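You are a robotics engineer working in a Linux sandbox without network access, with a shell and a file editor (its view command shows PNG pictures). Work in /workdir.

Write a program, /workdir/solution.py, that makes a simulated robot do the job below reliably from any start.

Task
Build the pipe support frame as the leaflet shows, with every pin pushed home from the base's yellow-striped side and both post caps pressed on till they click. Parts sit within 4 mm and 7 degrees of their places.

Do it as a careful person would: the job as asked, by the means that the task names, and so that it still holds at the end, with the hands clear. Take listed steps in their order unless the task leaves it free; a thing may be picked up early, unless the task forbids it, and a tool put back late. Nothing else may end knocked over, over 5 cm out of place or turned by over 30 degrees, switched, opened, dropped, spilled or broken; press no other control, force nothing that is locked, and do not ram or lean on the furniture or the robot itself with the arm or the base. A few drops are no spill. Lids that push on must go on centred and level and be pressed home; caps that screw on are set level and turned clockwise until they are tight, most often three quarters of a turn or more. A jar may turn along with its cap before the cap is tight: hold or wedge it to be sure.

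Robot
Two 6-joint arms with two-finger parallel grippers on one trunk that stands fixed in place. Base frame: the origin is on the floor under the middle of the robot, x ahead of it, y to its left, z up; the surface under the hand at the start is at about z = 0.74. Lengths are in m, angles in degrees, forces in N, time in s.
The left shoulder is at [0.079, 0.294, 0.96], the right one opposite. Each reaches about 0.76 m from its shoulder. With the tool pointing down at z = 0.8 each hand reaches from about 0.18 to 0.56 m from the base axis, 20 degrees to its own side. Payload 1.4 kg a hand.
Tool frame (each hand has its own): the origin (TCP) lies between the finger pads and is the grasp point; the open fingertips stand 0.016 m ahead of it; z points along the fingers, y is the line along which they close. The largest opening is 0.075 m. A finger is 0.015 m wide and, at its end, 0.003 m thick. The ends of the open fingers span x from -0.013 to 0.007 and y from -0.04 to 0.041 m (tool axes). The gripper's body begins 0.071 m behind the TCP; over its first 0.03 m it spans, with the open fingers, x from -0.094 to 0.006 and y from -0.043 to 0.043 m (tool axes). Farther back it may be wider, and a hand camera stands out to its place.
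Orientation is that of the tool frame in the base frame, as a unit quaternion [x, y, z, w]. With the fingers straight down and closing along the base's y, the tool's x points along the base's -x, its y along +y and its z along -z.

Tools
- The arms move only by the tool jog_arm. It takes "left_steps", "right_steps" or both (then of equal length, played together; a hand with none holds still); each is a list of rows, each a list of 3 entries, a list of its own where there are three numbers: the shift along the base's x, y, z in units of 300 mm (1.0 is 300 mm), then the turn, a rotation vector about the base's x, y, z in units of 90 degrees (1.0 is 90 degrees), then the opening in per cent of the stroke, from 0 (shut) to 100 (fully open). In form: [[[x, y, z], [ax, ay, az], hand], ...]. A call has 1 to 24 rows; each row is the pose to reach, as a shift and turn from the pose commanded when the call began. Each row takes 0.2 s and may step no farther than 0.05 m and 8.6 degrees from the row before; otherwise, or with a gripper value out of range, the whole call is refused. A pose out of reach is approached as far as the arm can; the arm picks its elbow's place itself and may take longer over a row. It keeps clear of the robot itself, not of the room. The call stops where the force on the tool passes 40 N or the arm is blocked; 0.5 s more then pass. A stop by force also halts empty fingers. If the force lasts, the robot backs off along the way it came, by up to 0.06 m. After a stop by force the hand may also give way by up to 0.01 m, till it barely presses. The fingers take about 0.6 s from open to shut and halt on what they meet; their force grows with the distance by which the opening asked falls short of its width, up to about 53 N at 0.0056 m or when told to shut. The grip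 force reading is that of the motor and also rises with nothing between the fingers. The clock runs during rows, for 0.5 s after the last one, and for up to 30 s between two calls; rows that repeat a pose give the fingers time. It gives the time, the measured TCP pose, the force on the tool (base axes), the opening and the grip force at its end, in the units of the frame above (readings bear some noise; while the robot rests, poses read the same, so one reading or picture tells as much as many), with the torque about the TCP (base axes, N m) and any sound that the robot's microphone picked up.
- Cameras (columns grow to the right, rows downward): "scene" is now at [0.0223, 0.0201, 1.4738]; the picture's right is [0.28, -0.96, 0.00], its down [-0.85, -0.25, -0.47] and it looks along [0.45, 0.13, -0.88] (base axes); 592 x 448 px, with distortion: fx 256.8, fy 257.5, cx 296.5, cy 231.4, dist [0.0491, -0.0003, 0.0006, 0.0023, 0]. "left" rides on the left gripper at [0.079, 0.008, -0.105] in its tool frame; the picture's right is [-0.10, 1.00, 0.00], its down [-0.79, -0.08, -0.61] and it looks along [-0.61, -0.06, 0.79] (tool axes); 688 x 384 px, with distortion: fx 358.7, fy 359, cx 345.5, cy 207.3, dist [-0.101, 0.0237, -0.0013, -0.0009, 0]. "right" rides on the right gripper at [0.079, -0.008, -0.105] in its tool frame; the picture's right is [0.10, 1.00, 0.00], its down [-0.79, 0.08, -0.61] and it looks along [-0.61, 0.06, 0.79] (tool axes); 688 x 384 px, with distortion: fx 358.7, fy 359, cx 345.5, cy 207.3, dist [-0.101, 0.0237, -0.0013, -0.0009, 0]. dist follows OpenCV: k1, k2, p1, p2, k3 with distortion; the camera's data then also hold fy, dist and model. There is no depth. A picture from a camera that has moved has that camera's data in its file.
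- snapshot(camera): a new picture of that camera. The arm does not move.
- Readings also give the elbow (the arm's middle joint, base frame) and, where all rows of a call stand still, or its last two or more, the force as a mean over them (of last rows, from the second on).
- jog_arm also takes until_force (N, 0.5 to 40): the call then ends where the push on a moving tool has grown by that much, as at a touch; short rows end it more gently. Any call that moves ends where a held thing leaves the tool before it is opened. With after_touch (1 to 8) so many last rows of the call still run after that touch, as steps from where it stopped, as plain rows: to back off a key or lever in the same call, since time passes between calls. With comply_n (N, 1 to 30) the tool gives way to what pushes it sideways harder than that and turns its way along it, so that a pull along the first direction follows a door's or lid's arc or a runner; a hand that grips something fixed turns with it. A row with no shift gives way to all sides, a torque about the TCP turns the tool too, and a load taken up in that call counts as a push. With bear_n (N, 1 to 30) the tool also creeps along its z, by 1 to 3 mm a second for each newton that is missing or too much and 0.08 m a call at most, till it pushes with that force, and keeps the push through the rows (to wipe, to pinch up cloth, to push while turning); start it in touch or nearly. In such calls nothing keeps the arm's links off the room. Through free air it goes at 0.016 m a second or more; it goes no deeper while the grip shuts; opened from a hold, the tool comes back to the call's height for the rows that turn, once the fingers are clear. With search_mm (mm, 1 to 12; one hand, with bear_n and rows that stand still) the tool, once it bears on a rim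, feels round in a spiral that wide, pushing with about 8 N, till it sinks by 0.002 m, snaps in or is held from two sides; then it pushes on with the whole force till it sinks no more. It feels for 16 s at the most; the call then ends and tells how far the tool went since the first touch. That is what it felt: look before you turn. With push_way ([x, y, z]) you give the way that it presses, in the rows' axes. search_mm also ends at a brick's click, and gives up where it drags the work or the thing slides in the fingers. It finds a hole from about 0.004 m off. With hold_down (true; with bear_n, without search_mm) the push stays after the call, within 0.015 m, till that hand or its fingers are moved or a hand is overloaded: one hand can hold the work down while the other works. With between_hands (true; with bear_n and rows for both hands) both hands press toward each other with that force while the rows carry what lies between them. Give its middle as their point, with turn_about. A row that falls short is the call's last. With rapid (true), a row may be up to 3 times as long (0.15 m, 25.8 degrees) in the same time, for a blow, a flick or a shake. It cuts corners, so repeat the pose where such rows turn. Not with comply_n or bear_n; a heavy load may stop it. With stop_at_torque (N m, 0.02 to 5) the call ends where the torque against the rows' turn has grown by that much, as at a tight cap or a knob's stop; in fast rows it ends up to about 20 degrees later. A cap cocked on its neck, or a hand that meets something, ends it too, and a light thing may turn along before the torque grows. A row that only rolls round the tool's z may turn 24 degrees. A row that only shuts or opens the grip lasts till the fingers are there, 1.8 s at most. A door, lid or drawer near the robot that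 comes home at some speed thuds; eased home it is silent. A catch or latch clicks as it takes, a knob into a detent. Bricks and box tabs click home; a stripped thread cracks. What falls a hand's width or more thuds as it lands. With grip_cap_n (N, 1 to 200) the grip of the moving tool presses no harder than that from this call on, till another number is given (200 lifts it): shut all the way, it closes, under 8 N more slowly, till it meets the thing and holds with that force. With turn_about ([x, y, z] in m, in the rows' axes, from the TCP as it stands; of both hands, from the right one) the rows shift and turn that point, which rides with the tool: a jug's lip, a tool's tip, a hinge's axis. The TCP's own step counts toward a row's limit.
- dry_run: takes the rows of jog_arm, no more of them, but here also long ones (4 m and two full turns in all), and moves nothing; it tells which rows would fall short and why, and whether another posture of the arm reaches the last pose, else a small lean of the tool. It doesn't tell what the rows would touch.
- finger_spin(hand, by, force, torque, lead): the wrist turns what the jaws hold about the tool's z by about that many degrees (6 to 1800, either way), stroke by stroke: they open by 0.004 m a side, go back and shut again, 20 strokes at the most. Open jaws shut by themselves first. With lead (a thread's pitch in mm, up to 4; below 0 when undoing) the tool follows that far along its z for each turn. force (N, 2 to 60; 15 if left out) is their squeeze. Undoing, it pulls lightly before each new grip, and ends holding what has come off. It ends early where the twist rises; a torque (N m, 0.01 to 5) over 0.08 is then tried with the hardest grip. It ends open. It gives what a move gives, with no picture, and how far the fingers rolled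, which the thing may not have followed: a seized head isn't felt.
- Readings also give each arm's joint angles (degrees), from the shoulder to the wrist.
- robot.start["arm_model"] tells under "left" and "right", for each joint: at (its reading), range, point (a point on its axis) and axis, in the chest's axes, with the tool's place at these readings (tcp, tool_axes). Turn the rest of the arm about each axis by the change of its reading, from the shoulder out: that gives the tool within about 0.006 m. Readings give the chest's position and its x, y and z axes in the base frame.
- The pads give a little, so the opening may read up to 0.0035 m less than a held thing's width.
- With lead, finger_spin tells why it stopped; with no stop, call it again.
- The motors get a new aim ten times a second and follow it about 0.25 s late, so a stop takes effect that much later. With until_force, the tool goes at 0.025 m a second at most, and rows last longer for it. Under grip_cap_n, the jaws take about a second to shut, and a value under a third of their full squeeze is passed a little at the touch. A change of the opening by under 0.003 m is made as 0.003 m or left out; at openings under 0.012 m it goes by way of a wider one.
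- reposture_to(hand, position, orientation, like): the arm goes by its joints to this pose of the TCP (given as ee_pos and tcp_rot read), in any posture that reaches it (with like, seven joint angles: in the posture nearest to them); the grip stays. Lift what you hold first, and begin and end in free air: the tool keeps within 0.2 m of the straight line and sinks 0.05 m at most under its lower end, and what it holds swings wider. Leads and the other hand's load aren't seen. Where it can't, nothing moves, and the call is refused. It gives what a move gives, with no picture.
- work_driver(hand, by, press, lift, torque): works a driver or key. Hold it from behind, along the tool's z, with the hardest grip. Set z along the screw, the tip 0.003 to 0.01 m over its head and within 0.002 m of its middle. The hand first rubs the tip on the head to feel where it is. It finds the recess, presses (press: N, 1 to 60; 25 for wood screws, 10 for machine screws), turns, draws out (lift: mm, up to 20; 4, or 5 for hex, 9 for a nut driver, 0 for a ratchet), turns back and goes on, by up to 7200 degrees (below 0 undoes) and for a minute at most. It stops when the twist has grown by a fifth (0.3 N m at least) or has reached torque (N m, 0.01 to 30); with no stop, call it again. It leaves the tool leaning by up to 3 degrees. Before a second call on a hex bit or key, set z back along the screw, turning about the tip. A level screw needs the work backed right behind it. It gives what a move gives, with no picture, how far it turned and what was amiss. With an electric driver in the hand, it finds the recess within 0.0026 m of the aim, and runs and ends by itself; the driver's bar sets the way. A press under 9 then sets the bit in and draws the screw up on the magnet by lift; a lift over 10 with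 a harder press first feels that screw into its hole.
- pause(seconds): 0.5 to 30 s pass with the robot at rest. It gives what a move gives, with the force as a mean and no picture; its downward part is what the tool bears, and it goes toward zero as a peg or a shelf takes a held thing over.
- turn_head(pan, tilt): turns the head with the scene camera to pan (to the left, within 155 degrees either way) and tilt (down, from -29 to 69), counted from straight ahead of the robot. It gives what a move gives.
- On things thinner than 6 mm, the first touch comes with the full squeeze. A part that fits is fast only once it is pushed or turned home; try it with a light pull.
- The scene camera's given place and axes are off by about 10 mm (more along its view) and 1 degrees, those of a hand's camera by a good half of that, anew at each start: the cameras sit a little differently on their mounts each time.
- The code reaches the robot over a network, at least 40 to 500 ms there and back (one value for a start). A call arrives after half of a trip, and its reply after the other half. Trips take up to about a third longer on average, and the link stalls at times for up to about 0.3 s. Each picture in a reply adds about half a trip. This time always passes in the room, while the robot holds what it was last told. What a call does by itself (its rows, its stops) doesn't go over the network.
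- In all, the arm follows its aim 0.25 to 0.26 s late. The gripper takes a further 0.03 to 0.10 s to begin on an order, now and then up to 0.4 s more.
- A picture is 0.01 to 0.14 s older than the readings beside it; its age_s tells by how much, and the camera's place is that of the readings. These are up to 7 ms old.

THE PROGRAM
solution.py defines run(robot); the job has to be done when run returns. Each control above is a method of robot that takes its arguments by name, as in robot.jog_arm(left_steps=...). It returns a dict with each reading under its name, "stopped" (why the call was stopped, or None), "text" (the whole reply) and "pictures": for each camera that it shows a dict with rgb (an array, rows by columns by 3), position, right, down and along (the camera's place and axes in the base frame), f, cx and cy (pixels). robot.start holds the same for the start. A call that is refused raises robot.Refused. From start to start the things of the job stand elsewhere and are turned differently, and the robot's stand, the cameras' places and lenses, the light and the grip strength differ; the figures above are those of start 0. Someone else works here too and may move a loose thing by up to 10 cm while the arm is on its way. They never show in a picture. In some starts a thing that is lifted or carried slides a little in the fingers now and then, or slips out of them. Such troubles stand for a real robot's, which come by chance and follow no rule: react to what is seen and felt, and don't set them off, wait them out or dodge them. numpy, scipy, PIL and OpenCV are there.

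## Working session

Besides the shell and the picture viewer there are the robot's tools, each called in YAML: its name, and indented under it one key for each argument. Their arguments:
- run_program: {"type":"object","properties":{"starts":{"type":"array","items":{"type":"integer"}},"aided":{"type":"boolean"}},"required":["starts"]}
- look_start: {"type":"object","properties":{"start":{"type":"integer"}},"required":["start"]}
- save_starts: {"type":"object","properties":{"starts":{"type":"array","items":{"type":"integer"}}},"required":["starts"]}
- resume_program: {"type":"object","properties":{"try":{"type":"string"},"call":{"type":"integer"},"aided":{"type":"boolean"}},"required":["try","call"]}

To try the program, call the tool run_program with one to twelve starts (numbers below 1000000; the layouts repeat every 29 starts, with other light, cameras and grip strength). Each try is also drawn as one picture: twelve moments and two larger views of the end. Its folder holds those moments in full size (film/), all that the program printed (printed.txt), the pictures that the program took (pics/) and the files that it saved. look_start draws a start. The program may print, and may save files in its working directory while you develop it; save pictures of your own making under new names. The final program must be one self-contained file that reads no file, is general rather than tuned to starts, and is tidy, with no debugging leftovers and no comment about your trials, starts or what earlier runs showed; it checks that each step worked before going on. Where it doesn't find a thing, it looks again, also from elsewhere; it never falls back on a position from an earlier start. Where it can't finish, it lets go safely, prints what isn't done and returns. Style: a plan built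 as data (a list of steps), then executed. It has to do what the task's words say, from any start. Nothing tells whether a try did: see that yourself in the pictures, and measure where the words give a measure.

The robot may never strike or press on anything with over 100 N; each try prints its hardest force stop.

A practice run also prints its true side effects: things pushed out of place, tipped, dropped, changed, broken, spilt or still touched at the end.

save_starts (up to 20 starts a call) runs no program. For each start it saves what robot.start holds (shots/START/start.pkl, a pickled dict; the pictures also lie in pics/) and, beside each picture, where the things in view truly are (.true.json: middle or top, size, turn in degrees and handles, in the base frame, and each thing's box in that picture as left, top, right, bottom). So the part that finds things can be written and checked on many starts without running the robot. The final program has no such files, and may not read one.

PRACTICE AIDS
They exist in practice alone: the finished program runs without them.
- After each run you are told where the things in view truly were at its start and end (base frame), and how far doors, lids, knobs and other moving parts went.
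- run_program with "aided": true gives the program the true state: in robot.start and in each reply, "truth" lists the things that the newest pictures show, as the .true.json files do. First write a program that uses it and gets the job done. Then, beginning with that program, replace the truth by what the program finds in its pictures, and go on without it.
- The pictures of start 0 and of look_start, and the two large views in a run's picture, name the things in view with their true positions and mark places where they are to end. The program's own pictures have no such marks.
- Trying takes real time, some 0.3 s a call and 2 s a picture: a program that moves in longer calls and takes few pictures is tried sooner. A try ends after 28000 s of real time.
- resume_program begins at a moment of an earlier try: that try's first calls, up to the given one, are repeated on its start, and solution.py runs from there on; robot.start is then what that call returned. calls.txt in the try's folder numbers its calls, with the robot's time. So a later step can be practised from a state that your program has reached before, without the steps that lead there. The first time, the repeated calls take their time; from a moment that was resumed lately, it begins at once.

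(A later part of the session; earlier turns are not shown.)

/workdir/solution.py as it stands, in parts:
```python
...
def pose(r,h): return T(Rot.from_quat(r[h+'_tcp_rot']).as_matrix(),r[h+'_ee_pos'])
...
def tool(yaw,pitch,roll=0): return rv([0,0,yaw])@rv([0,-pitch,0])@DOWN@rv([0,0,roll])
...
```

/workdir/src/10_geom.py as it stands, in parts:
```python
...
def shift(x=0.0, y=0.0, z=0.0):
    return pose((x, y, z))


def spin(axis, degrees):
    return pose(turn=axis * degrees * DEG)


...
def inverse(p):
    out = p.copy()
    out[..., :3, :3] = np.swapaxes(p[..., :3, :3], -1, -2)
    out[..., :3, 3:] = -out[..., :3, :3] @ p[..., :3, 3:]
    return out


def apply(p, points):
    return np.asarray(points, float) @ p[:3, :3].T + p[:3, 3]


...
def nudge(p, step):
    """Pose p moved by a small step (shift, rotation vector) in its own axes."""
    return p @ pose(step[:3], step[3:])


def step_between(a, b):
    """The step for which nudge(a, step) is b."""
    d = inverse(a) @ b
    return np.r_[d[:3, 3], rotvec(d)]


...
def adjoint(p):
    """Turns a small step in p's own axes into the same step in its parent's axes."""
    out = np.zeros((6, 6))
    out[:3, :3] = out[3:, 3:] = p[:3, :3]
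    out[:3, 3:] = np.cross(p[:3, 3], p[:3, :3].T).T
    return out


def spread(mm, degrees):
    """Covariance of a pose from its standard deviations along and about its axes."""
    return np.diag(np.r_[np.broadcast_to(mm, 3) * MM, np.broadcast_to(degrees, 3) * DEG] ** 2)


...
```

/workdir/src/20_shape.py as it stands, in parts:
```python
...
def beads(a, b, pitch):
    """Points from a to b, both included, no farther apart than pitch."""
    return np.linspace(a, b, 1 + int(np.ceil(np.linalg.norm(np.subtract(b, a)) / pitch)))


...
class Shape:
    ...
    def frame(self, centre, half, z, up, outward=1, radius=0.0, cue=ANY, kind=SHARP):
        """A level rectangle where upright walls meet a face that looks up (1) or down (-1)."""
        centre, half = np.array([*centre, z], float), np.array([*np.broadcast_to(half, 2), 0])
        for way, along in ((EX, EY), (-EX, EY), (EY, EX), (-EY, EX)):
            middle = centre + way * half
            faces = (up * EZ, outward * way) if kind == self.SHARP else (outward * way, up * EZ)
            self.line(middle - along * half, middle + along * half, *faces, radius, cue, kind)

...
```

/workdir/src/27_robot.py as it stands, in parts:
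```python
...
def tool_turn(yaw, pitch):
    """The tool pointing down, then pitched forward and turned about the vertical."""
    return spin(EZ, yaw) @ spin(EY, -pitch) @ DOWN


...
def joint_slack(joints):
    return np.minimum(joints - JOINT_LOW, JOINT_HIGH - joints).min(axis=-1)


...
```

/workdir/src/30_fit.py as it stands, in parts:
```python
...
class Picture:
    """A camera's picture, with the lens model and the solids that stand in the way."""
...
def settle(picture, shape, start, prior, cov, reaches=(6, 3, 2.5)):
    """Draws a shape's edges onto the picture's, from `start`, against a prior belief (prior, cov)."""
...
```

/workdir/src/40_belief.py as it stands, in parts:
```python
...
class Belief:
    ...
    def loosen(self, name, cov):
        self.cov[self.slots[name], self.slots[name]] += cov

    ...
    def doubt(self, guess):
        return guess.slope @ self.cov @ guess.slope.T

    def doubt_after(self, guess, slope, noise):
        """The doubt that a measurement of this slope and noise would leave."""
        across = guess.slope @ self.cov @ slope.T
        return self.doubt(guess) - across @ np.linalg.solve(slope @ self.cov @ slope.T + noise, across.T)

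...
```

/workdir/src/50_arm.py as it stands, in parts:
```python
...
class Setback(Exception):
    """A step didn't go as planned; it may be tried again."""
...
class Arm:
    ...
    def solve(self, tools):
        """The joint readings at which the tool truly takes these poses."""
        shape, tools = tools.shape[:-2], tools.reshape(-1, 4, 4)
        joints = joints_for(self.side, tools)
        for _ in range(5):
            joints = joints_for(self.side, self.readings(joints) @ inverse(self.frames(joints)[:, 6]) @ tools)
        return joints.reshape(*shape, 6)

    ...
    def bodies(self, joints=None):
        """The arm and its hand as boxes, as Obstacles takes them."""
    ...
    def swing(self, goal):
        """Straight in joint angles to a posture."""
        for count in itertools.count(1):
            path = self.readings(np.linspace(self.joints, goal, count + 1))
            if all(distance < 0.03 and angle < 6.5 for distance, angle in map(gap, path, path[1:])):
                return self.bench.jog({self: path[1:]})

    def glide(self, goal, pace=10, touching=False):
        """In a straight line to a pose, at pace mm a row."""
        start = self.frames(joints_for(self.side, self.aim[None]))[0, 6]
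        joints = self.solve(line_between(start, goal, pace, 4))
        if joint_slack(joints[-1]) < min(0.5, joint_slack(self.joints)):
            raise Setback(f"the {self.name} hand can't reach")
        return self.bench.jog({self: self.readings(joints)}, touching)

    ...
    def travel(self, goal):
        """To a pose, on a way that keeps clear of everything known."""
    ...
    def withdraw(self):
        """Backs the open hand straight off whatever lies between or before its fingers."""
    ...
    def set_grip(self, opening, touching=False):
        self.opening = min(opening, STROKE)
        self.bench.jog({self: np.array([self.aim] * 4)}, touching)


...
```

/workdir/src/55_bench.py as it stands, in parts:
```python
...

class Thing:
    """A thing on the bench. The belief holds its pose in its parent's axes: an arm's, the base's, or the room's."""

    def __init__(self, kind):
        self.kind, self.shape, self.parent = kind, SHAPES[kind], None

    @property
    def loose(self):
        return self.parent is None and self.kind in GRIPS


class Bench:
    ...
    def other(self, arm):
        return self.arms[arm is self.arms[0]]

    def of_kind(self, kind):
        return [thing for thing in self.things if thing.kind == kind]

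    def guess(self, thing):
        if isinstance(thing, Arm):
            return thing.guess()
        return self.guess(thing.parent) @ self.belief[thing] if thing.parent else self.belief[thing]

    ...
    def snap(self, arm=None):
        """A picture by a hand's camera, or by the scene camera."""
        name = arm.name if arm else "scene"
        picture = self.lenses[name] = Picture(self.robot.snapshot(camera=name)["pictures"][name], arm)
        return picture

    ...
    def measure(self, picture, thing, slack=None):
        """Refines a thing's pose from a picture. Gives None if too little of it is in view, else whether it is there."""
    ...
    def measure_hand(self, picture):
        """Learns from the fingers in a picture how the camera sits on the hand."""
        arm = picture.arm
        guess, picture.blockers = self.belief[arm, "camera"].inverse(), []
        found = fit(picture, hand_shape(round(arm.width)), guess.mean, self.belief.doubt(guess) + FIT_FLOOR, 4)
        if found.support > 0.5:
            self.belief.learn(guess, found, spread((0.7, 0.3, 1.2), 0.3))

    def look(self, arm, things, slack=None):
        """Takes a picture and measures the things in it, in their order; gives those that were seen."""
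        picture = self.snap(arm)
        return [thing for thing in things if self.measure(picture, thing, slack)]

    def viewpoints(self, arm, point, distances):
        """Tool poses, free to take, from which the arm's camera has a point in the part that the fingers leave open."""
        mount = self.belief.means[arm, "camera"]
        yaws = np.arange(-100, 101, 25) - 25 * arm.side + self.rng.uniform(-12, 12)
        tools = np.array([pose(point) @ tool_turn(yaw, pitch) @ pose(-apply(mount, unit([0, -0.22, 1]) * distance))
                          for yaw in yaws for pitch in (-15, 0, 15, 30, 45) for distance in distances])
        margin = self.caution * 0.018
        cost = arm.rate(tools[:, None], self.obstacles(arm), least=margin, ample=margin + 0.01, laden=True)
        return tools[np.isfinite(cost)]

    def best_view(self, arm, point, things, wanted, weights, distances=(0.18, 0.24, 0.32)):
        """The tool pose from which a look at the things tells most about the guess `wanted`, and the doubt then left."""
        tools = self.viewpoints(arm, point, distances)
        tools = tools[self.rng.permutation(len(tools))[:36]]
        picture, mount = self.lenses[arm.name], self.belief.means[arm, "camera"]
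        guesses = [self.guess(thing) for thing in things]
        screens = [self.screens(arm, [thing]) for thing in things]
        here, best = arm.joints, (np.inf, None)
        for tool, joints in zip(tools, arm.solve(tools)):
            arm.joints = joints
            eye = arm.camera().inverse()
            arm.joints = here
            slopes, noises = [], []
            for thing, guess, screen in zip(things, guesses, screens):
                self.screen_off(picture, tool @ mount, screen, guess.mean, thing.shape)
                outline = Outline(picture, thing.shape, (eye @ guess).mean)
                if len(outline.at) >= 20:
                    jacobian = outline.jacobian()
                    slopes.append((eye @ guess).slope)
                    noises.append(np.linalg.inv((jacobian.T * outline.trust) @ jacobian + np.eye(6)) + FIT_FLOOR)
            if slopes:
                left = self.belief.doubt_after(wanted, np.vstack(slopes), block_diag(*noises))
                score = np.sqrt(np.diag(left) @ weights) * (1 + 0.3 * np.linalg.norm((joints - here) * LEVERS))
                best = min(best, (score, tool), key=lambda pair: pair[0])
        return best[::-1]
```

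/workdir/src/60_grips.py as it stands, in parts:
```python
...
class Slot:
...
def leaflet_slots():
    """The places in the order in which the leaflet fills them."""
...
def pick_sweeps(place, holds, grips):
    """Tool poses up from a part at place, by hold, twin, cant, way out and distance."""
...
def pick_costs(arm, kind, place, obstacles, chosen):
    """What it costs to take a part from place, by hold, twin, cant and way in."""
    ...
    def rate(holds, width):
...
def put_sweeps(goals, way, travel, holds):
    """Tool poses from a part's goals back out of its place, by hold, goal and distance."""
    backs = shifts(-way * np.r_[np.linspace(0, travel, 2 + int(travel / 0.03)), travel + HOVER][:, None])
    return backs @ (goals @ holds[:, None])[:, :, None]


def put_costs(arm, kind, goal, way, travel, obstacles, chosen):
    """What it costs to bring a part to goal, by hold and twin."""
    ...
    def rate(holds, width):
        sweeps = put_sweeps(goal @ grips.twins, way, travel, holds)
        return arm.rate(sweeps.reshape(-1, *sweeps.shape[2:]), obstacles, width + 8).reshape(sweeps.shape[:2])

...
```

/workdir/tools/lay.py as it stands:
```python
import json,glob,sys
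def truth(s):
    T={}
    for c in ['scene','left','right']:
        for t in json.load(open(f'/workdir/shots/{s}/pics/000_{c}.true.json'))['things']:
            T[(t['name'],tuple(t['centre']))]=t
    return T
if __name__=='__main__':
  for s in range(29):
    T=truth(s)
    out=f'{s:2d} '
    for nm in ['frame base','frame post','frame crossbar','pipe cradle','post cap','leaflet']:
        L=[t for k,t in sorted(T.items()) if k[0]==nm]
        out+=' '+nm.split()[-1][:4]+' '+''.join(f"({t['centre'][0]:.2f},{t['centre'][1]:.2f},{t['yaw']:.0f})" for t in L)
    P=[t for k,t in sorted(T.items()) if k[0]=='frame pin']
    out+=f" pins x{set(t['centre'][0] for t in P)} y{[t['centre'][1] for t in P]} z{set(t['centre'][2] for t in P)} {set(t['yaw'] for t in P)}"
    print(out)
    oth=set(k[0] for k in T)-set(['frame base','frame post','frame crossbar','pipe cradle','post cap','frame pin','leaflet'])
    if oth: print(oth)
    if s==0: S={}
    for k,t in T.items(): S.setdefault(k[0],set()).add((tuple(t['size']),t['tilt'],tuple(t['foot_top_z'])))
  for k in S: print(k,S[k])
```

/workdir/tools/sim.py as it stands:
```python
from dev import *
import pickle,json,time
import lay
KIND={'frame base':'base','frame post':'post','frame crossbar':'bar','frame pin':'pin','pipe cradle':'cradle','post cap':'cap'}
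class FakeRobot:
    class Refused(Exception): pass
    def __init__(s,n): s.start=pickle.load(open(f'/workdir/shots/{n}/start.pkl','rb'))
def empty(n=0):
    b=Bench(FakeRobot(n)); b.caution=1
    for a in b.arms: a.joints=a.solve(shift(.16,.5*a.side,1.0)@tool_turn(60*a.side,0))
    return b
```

```bash
cd /workdir
python - <<'EOF'
p='/workdir/src/55_bench.py'; s=open(p).read()
s=s.replace('def viewpoints(self, arm, point, distances):','def viewpoints(self, arm, point, distances, more=()):')
s=s.replace('self.obstacles(arm), least=margin','self.obstacles(arm, more=more), least=margin')
s=s.replace('''def best_view(self, arm, point, things, wanted, weights, distances=(0.18, 0.24, 0.32)):
        """The tool pose from which a look at the things tells most about the guess `wanted`, and the doubt then left."""
        tools = self.viewpoints(arm, point, distances)''','''def best_view(self, arm, point, things, wanted, more=()):
        """The tool pose from which a look at the things leaves least doubt about the wanted guesses."""
        tools = self.viewpoints(arm, point, (0.17, 0.23, 0.31), more)''')
s=s.replace('''                left = self.belief.doubt_after(wanted, np.vstack(slopes), block_diag(*noises))
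                score = np.sqrt(np.diag(left) @ weights) * (1''','''                left = [self.belief.doubt_after(guess, np.vstack(slopes), block_diag(*noises)) for guess in wanted]
                score = max(map(size_of, left)) * (1''')
s=s.replace("        return best[::-1]\n","        return best[1]\n")
s=s.replace('''class Thing:''','''def size_of(cov):
    """How far off, in m, a point some 2 cm from a pose's origin may be."""
    return np.sqrt(np.diag(cov) @ [1, 1, 1, 4e-4, 4e-4, 4e-4] / 3)


class Thing:''')
open(p,'w').write(s)
EOF
cat > src/70_build.py <<'EOF'


# ---------------------------------------------------------------- handling the parts

ON_TABLE = spread((1, 1, 0.2), (0.05, 0.05, 1))
NUDGED = spread((25, 25, 0.3), (0.05, 0.05, 12))
SHOVED = spread((2, 2, 0.01), (0.01, 0.01, 1))
NOSES = {"post": [(0, 0, 0)], "pin": [(PIN_TIP, 0, 0)], "bar": [(-POST_X, 0, 0), (POST_X, 0, 0)],
         "cradle": [(0, 0, 0)], "cap": [(0, 0, 0)]}
SURE = {"post": 1.3 * MM, "pin": 0.9 * MM, "bar": 0.5 * MM, "cradle": 0.7 * MM, "cap": 0.5 * MM}
SEATED = {"post": spread((0.7, 0.7, 1), (0.8, 0.8, 1.5)), "pin": spread((3, 0.7, 0.7), (0.1, 1.5, 1.5)),
          "bar": spread((1, 1, 1.5), (2, 0.5, 0.5)), "cradle": spread((1.5, 1, 1.5), (2, 1, 2)),
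          "cap": spread((1, 1, 2.5), (2, 2, 2))}


@dataclass
class Grasp:
    """A way to take a part: the indices are those of pick_costs."""
    cost: float
    arm: Arm
    part: Thing
    hold: int
    twin: int
    cant: int
    way: int


class Handler:
    """Takes parts up and puts them down."""

    def __init__(self, bench):
        self.bench, self.belief = bench, bench.belief

    def park(self, arm):
        goal = shift(0.16, 0.5 * arm.side, 1.0) @ tool_turn(60 * arm.side, 10)
        if gap(arm.tool, goal)[0] > 0.03:
            arm.travel(goal)

    def choose(self, part, put, but=()):
        """The cheapest grasp of a part, given what each arm's holds cost where it is to go, or None."""
        best = None
        for arm, costs in put.items():
            if np.isfinite(costs).any():
                obstacles = self.bench.obstacles(arm, but, arms=False)
                total = pick_costs(arm, part.kind, self.bench.place(part), obstacles, np.isfinite(costs))
                total += (costs + GRIPS[part.kind].costs)[:, None, None, None]
                if total.min() < (best.cost if best else np.inf):
                    best = Grasp(total.min(), arm, part, *np.unravel_index(total.argmin(), total.shape))
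        return best

    def costs_at(self, part, goal, way, travel, but=()):
        """What each arm's holds cost if they are to bring a part to goal."""
        every = np.ones(len(GRIPS[part.kind].holds), bool)
        return {arm: put_costs(arm, part.kind, goal, way, travel, self.bench.obstacles(arm, [part, *but], arms=False),
                               every).min(axis=1) for arm in self.bench.arms}

    def approach(self, grasp):
        """The tool's poses from the grasp outwards."""
        grips = GRIPS[grasp.part.kind]
        sweeps = pick_sweeps(self.bench.place(grasp.part), grips.holds[[grasp.hold]], grips)
        return sweeps[0, grasp.twin, grasp.cant, grasp.way]

    def take(self, grasp):
        """Checks that the part is still there, grips it and lifts it."""
        arm, part, grips = grasp.arm, grasp.part, GRIPS[grasp.part.kind]
        self.park(self.bench.other(arm))
        arm.opening = STROKE
        arm.travel(self.approach(grasp)[3])
        before = self.bench.place(part)
        self.belief.loosen(part, ON_TABLE)
        if not self.bench.look(arm, [part], NUDGED if part.kind != "pin" else None):
            raise Setback(f"the {part.kind} isn't where it was")
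        distance, angle = gap(before, self.bench.place(part))
        if distance > 0.012 or angle > 8:
            raise Setback(f"the {part.kind} has moved")
        arm.opening = grips.widths[grasp.hold] + PLAY
        arm.glide(self.approach(grasp)[3])
        arm.glide(self.approach(grasp)[2])
        if self.bench.look(arm, [part]) == []:
            print("no second look")
        arm.glide(self.approach(grasp)[1])
        arm.settle(self.approach(grasp)[0], 1.0)
        arm.set_grip(0, touching=True)
        if abs(arm.width - grips.widths[grasp.hold]) > 5:
            raise Setback(f"the {part.kind} isn't between the fingers ({arm.width})")
        hold = grips.holds[grasp.hold]
        to_part = adjoint(hold)
        self.bench.put(part, arm, inverse(hold), to_part @ spread((2, 0.6, 2), (1, 2, 1)) @ to_part.T)
        arm.glide(shift(z=0.02) @ arm.tool, 5)
        for lift in (0.04, 0.02):
            goal = shift(z=lift) @ arm.tool
            if joint_slack(arm.solve(goal)) > 2:
                arm.glide(goal)
                break
        self.check_load(arm)

    def check_load(self, arm, picture=None):
        """Measures how the load sits in the fingers, where it may have slid."""
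        to_part = adjoint(inverse(self.belief.means[arm.load]))
        self.belief.loosen(arm.load, to_part @ spread((0.5, 0.05, 0.5), (0.1, 0.5, 0.1)) @ to_part.T)
        slid = to_part @ spread((6, 0.5, 6), (1, 8, 1)) @ to_part.T
        seen = self.bench.measure(picture or self.bench.snap(arm), arm.load, slid)
        if seen is False:
            print("load not seen")


class Builder(Handler):
    """Builds the frame."""

    def __init__(self, bench, slots):
        super().__init__(bench)
        self.slots, self.base = slots, None

    def goal(self, slot):
        """Where the slot truly is, going by the parts that lead to it."""
        place = slot.place
        leaders = [self.belief.means[leader.part] for leader in slot.led_by]
        if len(leaders) == 1:
            place = leaders[0] @ inverse(slot.led_by[0].place) @ place
        elif leaders:
            left, right = (apply(leader, POST_LENGTH * MM * EZ) for leader in leaders)
            turn = np.arctan2(*(right - left)[1::-1])
            place = pose((*(left + right)[:2] / 2, place[2, 3]), EZ * turn)
        return self.bench.place(self.base) @ place

    def way(self, slot):
        return self.bench.place(self.base)[:3, :3] @ slot.way

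    def fetch(self, slot):
        """Takes up a part for the slot; gives the arm that holds it."""
        parts = [part for part in self.bench.of_kind(slot.kind) if part.loose]
        put = self.costs_at(parts[0], self.goal(slot), self.way(slot), slot.travel)
        grasps = [grasp for grasp in (self.choose(part, put) for part in parts) if grasp]
        if not grasps:
            raise Setback(f"no {slot.kind} can be taken")
        goal = self.goal(slot)[:3, 3]
        grasp = min(grasps, key=lambda g: g.cost + 3 * np.linalg.norm(self.bench.place(g.part)[:3, 3] - goal))
        self.take(grasp)
        return grasp.arm

    def tool_for(self, arm, slot, twin, short):
        """The tool's pose with its load short of home by so many m."""
        return pose(-self.way(slot) * short) @ self.goal(slot) @ twin @ inverse(self.belief.means[arm.load])

    def best_twin(self, arm, slot):
        twins, hold = GRIPS[slot.kind].twins, inverse(self.belief.means[arm.load])
        sweeps = put_sweeps(self.goal(slot) @ twins, self.way(slot), slot.travel, hold[None])[0]
        cost = arm.rate(sweeps, self.bench.obstacles(arm, arms=False), arm.width + 8, least=0)
        if np.isinf(cost.min()):
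            raise Setback(f"the {slot.kind} sits badly in the fingers")
        return twins[(cost + 0.3 * np.abs(sweeps[:, 0, 2, 1])).argmin()]

    def leaders(self, slot):
        return [leader.part for leader in slot.led_by] or [self.base]

    def misfits(self, arm, slot):
        """For each nose of the load, the guess of how it stands to the nearest part that it is to meet."""
        found = []
        for nose in NOSES[slot.kind]:
            here = self.bench.guess(arm.load) @ pose(np.array(nose) * MM)
            leader = min(self.leaders(slot), key=lambda part: gap(self.bench.place(part), here.mean)[0])
            there = self.bench.guess(leader)
            found.append((there @ (inverse(there.mean) @ here.mean)).inverse() @ here)
        return found

    def doubt_at_mouth(self, arm, slot):
        across = np.eye(6)
        along = self.bench.place(arm.load)[:3, :3].T @ self.way(slot)
        across[:3, :3] -= 0.7 * np.outer(along, along)
        return max(size_of(across @ self.belief.doubt(guess) @ across.T) for guess in self.misfits(arm, slot))

    def watch(self, eye, arm, slot):
        """A look at the load and at what it is to meet."""
        picture = self.bench.snap(eye)
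        for thing in dict.fromkeys([self.base, *self.leaders(slot)]):
            self.bench.measure(picture, thing)
        if eye is arm:
            self.check_load(arm, picture)
        else:
            self.bench.measure(picture, arm.load)

    def line_up(self, arm, slot, twin):
        """Holds the load just before the slot's mouth, with the other hand's camera helping where need be."""
        helper = self.bench.other(arm)
        self.watch(arm, arm, slot)
        arm.settle(self.tool_for(arm, slot, twin, slot.travel + 6 * MM), 1.5)
        self.watch(arm, arm, slot)
        for _ in range(3):
            print("  doubt", round(self.doubt_at_mouth(arm, slot) / MM, 2))
            if self.doubt_at_mouth(arm, slot) < SURE[slot.kind]:
                break
            misfits = self.misfits(arm, slot)
            worst = int(np.argmax([size_of(self.belief.doubt(guess)) for guess in misfits]))
            point = apply(self.bench.place(arm.load), np.array(NOSES[slot.kind][worst]) * MM)
            later = arm.bodies(arm.solve(self.tool_for(arm, slot, twin, 0)))
            view = self.bench.best_view(helper, point, [arm.load, *self.leaders(slot)], misfits, later)
            if view is None:
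                break
            helper.opening = STROKE
            helper.travel(view)
            self.watch(helper, arm, slot)
        arm.settle(self.tool_for(arm, slot, twin, slot.travel + 3 * MM))

    def feed(self, arm, slot, twin):
        """Slides the load in, in short steps at the mouth; gives how far short of home it stays."""
        way, trim = self.way(slot), np.zeros(3)
        near = slot.travel - np.arange(-0.5, 10, 2.5) * MM
        steps = np.r_[near, beads(near[-1], 0, 0.012)[1:], -np.arange(2, 20, 2) * MM]
        for short in steps:
            goal = self.tool_for(arm, slot, twin, short)
            reply = arm.glide(pose(trim) @ goal, 4, touching=True)
            miss = (goal - arm.tool)[:3, 3]
            lag = miss @ way
            print(f"  short {short / MM:.1f} lag {lag / MM:.1f} side {((miss - lag * way) / MM).round(1)} F {reply[arm.name + '_wrist_force']}",
                  [(k, v) for k, v in reply.items() if "sound" in k or "hear" in k])
            if lag > (4 if slot.kind not in ("pin", "cap") else 9) * MM:
                break
            if short > slot.travel - 1 * MM:
                trim += 0.6 * (miss - lag * way)
        arm.glide(pose(trim - way * (lag - 0.5 * MM)) @ goal, 4, touching=True)
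        return short + lag

    def release(self, arm, slot):
        part = arm.load
        arm.set_grip(arm.width + 9)
        self.bench.put(part, self.base, inverse(self.bench.place(self.base)) @ self.goal(slot), SEATED[slot.kind])
        slot.part = part
        self.belief.loosen(self.base, SHOVED)
        arm.withdraw()

    def inspect(self, arm, slot):
        """Looks at the part in a slot; gives its offset from home."""
        wanted = [self.belief[slot.part]]
        arm.opening = STROKE
        point = self.bench.place(slot.part)[:3, 3] + (0.12 * EZ if slot.kind == "post" else 0)
        view = self.bench.best_view(arm, point, [slot.part, self.base, *[s.part for s in slot.led_by]], wanted)
        arm.travel(view)
        self.bench.look(arm, [self.base, *[s.part for s in self.slots if s.part]])
        return step_between(slot.place, self.belief.means[slot.part])

    def mount(self, slot):
        arm = self.fetch(slot)
        twin = self.best_twin(arm, slot)
        arm.travel(self.tool_for(arm, slot, twin, slot.travel + HOVER))
        for _ in range(3):
            self.line_up(arm, slot, twin)
            short = self.feed(arm, slot, twin)
            if short < slot.travel - 7 * MM:
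                break
            arm.glide(self.tool_for(arm, slot, twin, slot.travel + HOVER))
        else:
            raise Setback("doesn't go in")
        self.park(self.bench.other(arm))
        self.release(arm, slot)
        off = self.inspect(arm, slot)
        print(slot.name, "off", (off[:3] / MM).round(1), (off[3:] / DEG).round(1))

    def calibrate(self):
        """Lets each hand's camera look at the bench from unlike postures, which shows the flaws of its arm."""
        for arm in self.bench.arms:
            self.park(self.bench.other(arm))
            rack = max(self.bench.of_kind("rack"), key=lambda thing: arm.side * self.bench.place(thing)[1, 3])
            visited = []
            for target in (self.base, self.base, rack, self.base, rack, self.base):
                tools = self.bench.viewpoints(arm, self.bench.place(target)[:3, 3], (0.3, 0.38))
                joints = arm.solve(tools)
                if visited:
                    novelty = np.linalg.norm(joints[:, None] - visited, axis=2).min(axis=1)
                else:
                    novelty = -np.linalg.norm(joints - arm.joints, axis=1)
                arm.travel(tools[novelty.argmax()])
                visited.append(arm.joints)
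                picture = self.bench.snap(arm)
                if len(visited) < 3:
                    self.bench.measure_hand(picture)
                if self.bench.measure(picture, target):
                    for thing in self.bench.things:
                        if thing is not target and thing.kind != "leaflet":
                            self.bench.measure(picture, thing)
        self.bench.caution = 1
EOF
cat > tools/tail.py <<'EOF'


# ---- development only
import pickle, time, traceback
np.set_printoptions(precision=2, suppress=True, linewidth=200)
KIND={'frame base':'base','frame post':'post','frame crossbar':'bar','frame pin':'pin','pipe cradle':'cradle','post cap':'cap'}
CALLS=[]; NOTES=[]; FITS=[]
def note(*a): NOTES.append(f'[{len(CALLS)}] '+' '.join(str(x) for x in a))
class Logged:
    def __init__(s,robot): s.robot=robot; s.start=robot.start; s.Refused=robot.Refused; s.truth={}
    def __getattr__(s,name):
        def call(**kw):
            r=getattr(s.robot,name)(**kw); CALLS.append((name,kw,r))
            extra=[l for l in r['text'].split('\n') if any(w in l for w in ('sound','click','heard','stop','reach','thud','left the'))and not l.startswith('stops so far')]
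            if extra: note('!!',extra)
            return r
        return call
def true_pose(t):
    k=KIND[t['name']]
    if k=='pin': return pose(t['centre'],EZ*(t['yaw']+90)*DEG)
    return pose((*t['centre'][:2],t['foot_top_z'][0]),EZ*t['yaw']*DEG)
def mmdeg(s): return np.r_[s[:3]/MM,s[3:]/DEG].round(1)
_match=Bench.match
def match(self,picture,thing,slack=0):
    eye=self.eye(picture); prior=(eye.inverse()@self.guess(thing)).mean
    f=_match(self,picture,thing,slack)
    if f.points>=12:
        FITS.append(dict(call=len(CALLS)-1,kind=thing.kind,prior=prior,place=f.place,support=f.support,points=f.points,surprise=f.surprise,wide=np.ndim(slack)>0,held=isinstance(thing.parent,Arm),eye=picture.arm and picture.arm.name,blockers=[(p,[x.corners for x in so],m) for p,so,m in picture.blockers]))
        note('   fit',picture.arm and picture.arm.name,thing.kind,'held' if isinstance(thing.parent,Arm) else '','wide' if np.ndim(slack) else '',f'n{f.points} sup {f.support:.2f} sur {f.surprise:.1f}',mmdeg(step_between(prior,f.place)))
    return f
Bench.match=match
def traced(cls,name,show=lambda *a:''):
    old=getattr(cls,name)
    def new(self,*a,**k):
        note(name,show(self,*a)); return old(self,*a,**k)
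    setattr(cls,name,new)
traced(Arm,'travel',lambda s,g:f'{s.name} {g[:3,3].round(3).tolist()}')
traced(Handler,'take',lambda s,g:f'{g.arm.name} {g.part.kind} cost {g.cost:.1f} hold {g.hold} {(GRIPS[g.part.kind].holds[g.hold]@pose(PAD))[:3,3]*1000} lean {np.degrees(np.arccos(-GRIPS[g.part.kind].holds[g.hold][2,2])):.0f} twin {g.twin} cant {g.cant} way {g.way}')
traced(Builder,'mount',lambda s,sl:'======== '+sl.name)
_print=print
def print(*a): note(*a)
def aided_survey(b):
    bench=b.bench; robot=bench.robot; rng=np.random.default_rng(1)
    for arm in bench.arms: arm.glide(shift(z=max(0,0.99-arm.tool[2,3]))@arm.tool); arm.swing(arm.solve(shift(0.16,0.5*arm.side,1.0)@tool_turn(60*arm.side,10)))
    robot.turn_head(pan=0,tilt=58)
    bench.snap(); T=CALLS[-1][2]['truth']
    for t in T:
        if t['name'] in KIND:
            k=KIND[t['name']]; n=0 if k=='pin' else 1
            bench.put(Thing(k),None,nudge(true_pose(t),n*np.r_[rng.normal(size=2)*0.003,0,0,0,rng.normal()*2*DEG]),spread((5,5,0.3),(0.1,0.1,3)))
        if t['name']=='leaflet':
            bench.put(Thing('leaflet'),None,pose((*t['centre'][:2],TABLE),EZ*(t['yaw']+90)*DEG)@shift(-0.0965)@spin(EY,LEAFLET_LEAN),spread(5,1))
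    P=np.array([bench.place(p)[:3,3] for p in bench.of_kind('pin')])
    for s in(1,-1):
        c=np.median(P[P[:,1]*s>0],axis=0)*[1,1,0]+[0,0,TABLE]
        bench.put(Thing('rack'),None,pose(c),spread((5,5,0.3),(0.1,0.1,1)))
        bench.put(Thing('holder'),None,pose(c+[0.13,-s*0.066,0]),spread((8,8,0.3),(0.1,0.1,1)))
    b.base=bench.of_kind('base')[0]
    for arm in bench.arms: bench.lenses[arm.name]=Picture(robot.start['pictures'][arm.name],arm)
def dump():
    slim=[(n,k,{a:v for a,v in r.items()}) for n,k,r in CALLS]
    pickle.dump(dict(calls=slim,fits=FITS),open('log.pkl','wb')); open('notes.txt','w').write('\n'.join(NOTES)+'\n')
def run(robot):
    t0=time.process_time()
    try:
        b=Builder(Bench(Logged(robot)),leaflet_slots())
        aided_survey(b); b.calibrate()
        for slot in b.slots: b.mount(slot)
    except Exception: note(traceback.format_exc()); _print(traceback.format_exc()[-500:])
    finally: _print('cpu',time.process_time()-t0); dump()
EOF
cat > tools/build.sh <<'EOF'
#!/bin/bash
cat /workdir/src/[0-9]*.py "$@" > /workdir/solution.py
EOF
chmod +x tools/build.sh; tools/build.sh tools/tail.py; python -c "import solution"
```

```text
(no output)
```

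run_program:
  starts: [13]
  aided: true

```text
start 13: the program ran to its end; ended at 877 s after 689 calls; force stops 0; side effects: none; picture: runs/010_start13/film.png
truly, at the start (base frame, m): frame base middle [0.44, 0.103, 0.768], turned -94.0 degrees; frame post middle [0.55, 0.198, 0.835], turned -130.0 degrees; frame pin middle [0.388, 0.432, 0.763], turned -90.0 degrees; frame pin middle [0.388, 0.38, 0.763], turned -90.0 degrees; frame pin middle [0.388, 0.328, 0.763], turned -90.0 degrees; frame crossbar middle [0.281, 0.329, 0.755], turned -85.0 degrees; pipe cradle middle [0.595, 0.472, 0.755], turned 144.0 degrees; frame post middle [0.545, -0.301, 0.835], turned -105.0 degrees; frame pin middle [0.388, -0.168, 0.763], turned -90.0 degrees; frame pin middle [0.388, -0.22, 0.763], turned -90.0 degrees; frame pin middle [0.388, -0.272, 0.763], turned -90.0 degrees; frame crossbar middle [0.27, -0.235, 0.755], turned -96.0 degrees; pipe cradle middle [0.634, -0.29, 0.755], turned 135.0 degrees; post cap middle [0.352, 0.554, 0.751], turned 169.0 degrees; post cap middle [0.529, -0.075, 0.751], turned -96.0 degrees
truly, at the end (base frame, m): frame base middle [0.441, 0.103, 0.768], turned -95.0 degrees; frame post middle [0.449, 0.203, 0.847], turned 175.0 degrees; frame pin middle [0.442, 0.204, 0.886], turned -95.0 degrees; frame pin middle [0.442, 0.204, 0.816], turned -94.0 degrees; frame pin middle [0.431, 0.205, 0.781], turned -93.0 degrees; frame crossbar middle [0.441, 0.104, 0.836], turned -95.0 degrees; pipe cradle middle [0.442, 0.103, 0.854], turned 85.0 degrees; frame post middle [0.432, 0.004, 0.847], turned -95.0 degrees; frame pin middle [0.402, 0.007, 0.781], turned -96.0 degrees; frame pin middle [0.425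, 0.005, 0.816], turned -96.0 degrees; frame pin middle [0.424, 0.004, 0.886], turned -96.0 degrees; frame crossbar middle [0.441, 0.104, 0.906], turned -95.0 degrees; pipe cradle middle [0.442, 0.104, 0.924], turned -95.0 degrees; post cap middle [0.449, 0.203, 0.946], turned -95.0 degrees; post cap middle [0.434, 0.004, 0.95], turned 176.0 degrees; lock bolt middle [0.312, 0.644, 0.772], turned -90.0 degrees
cpu 43.057158994999995
```

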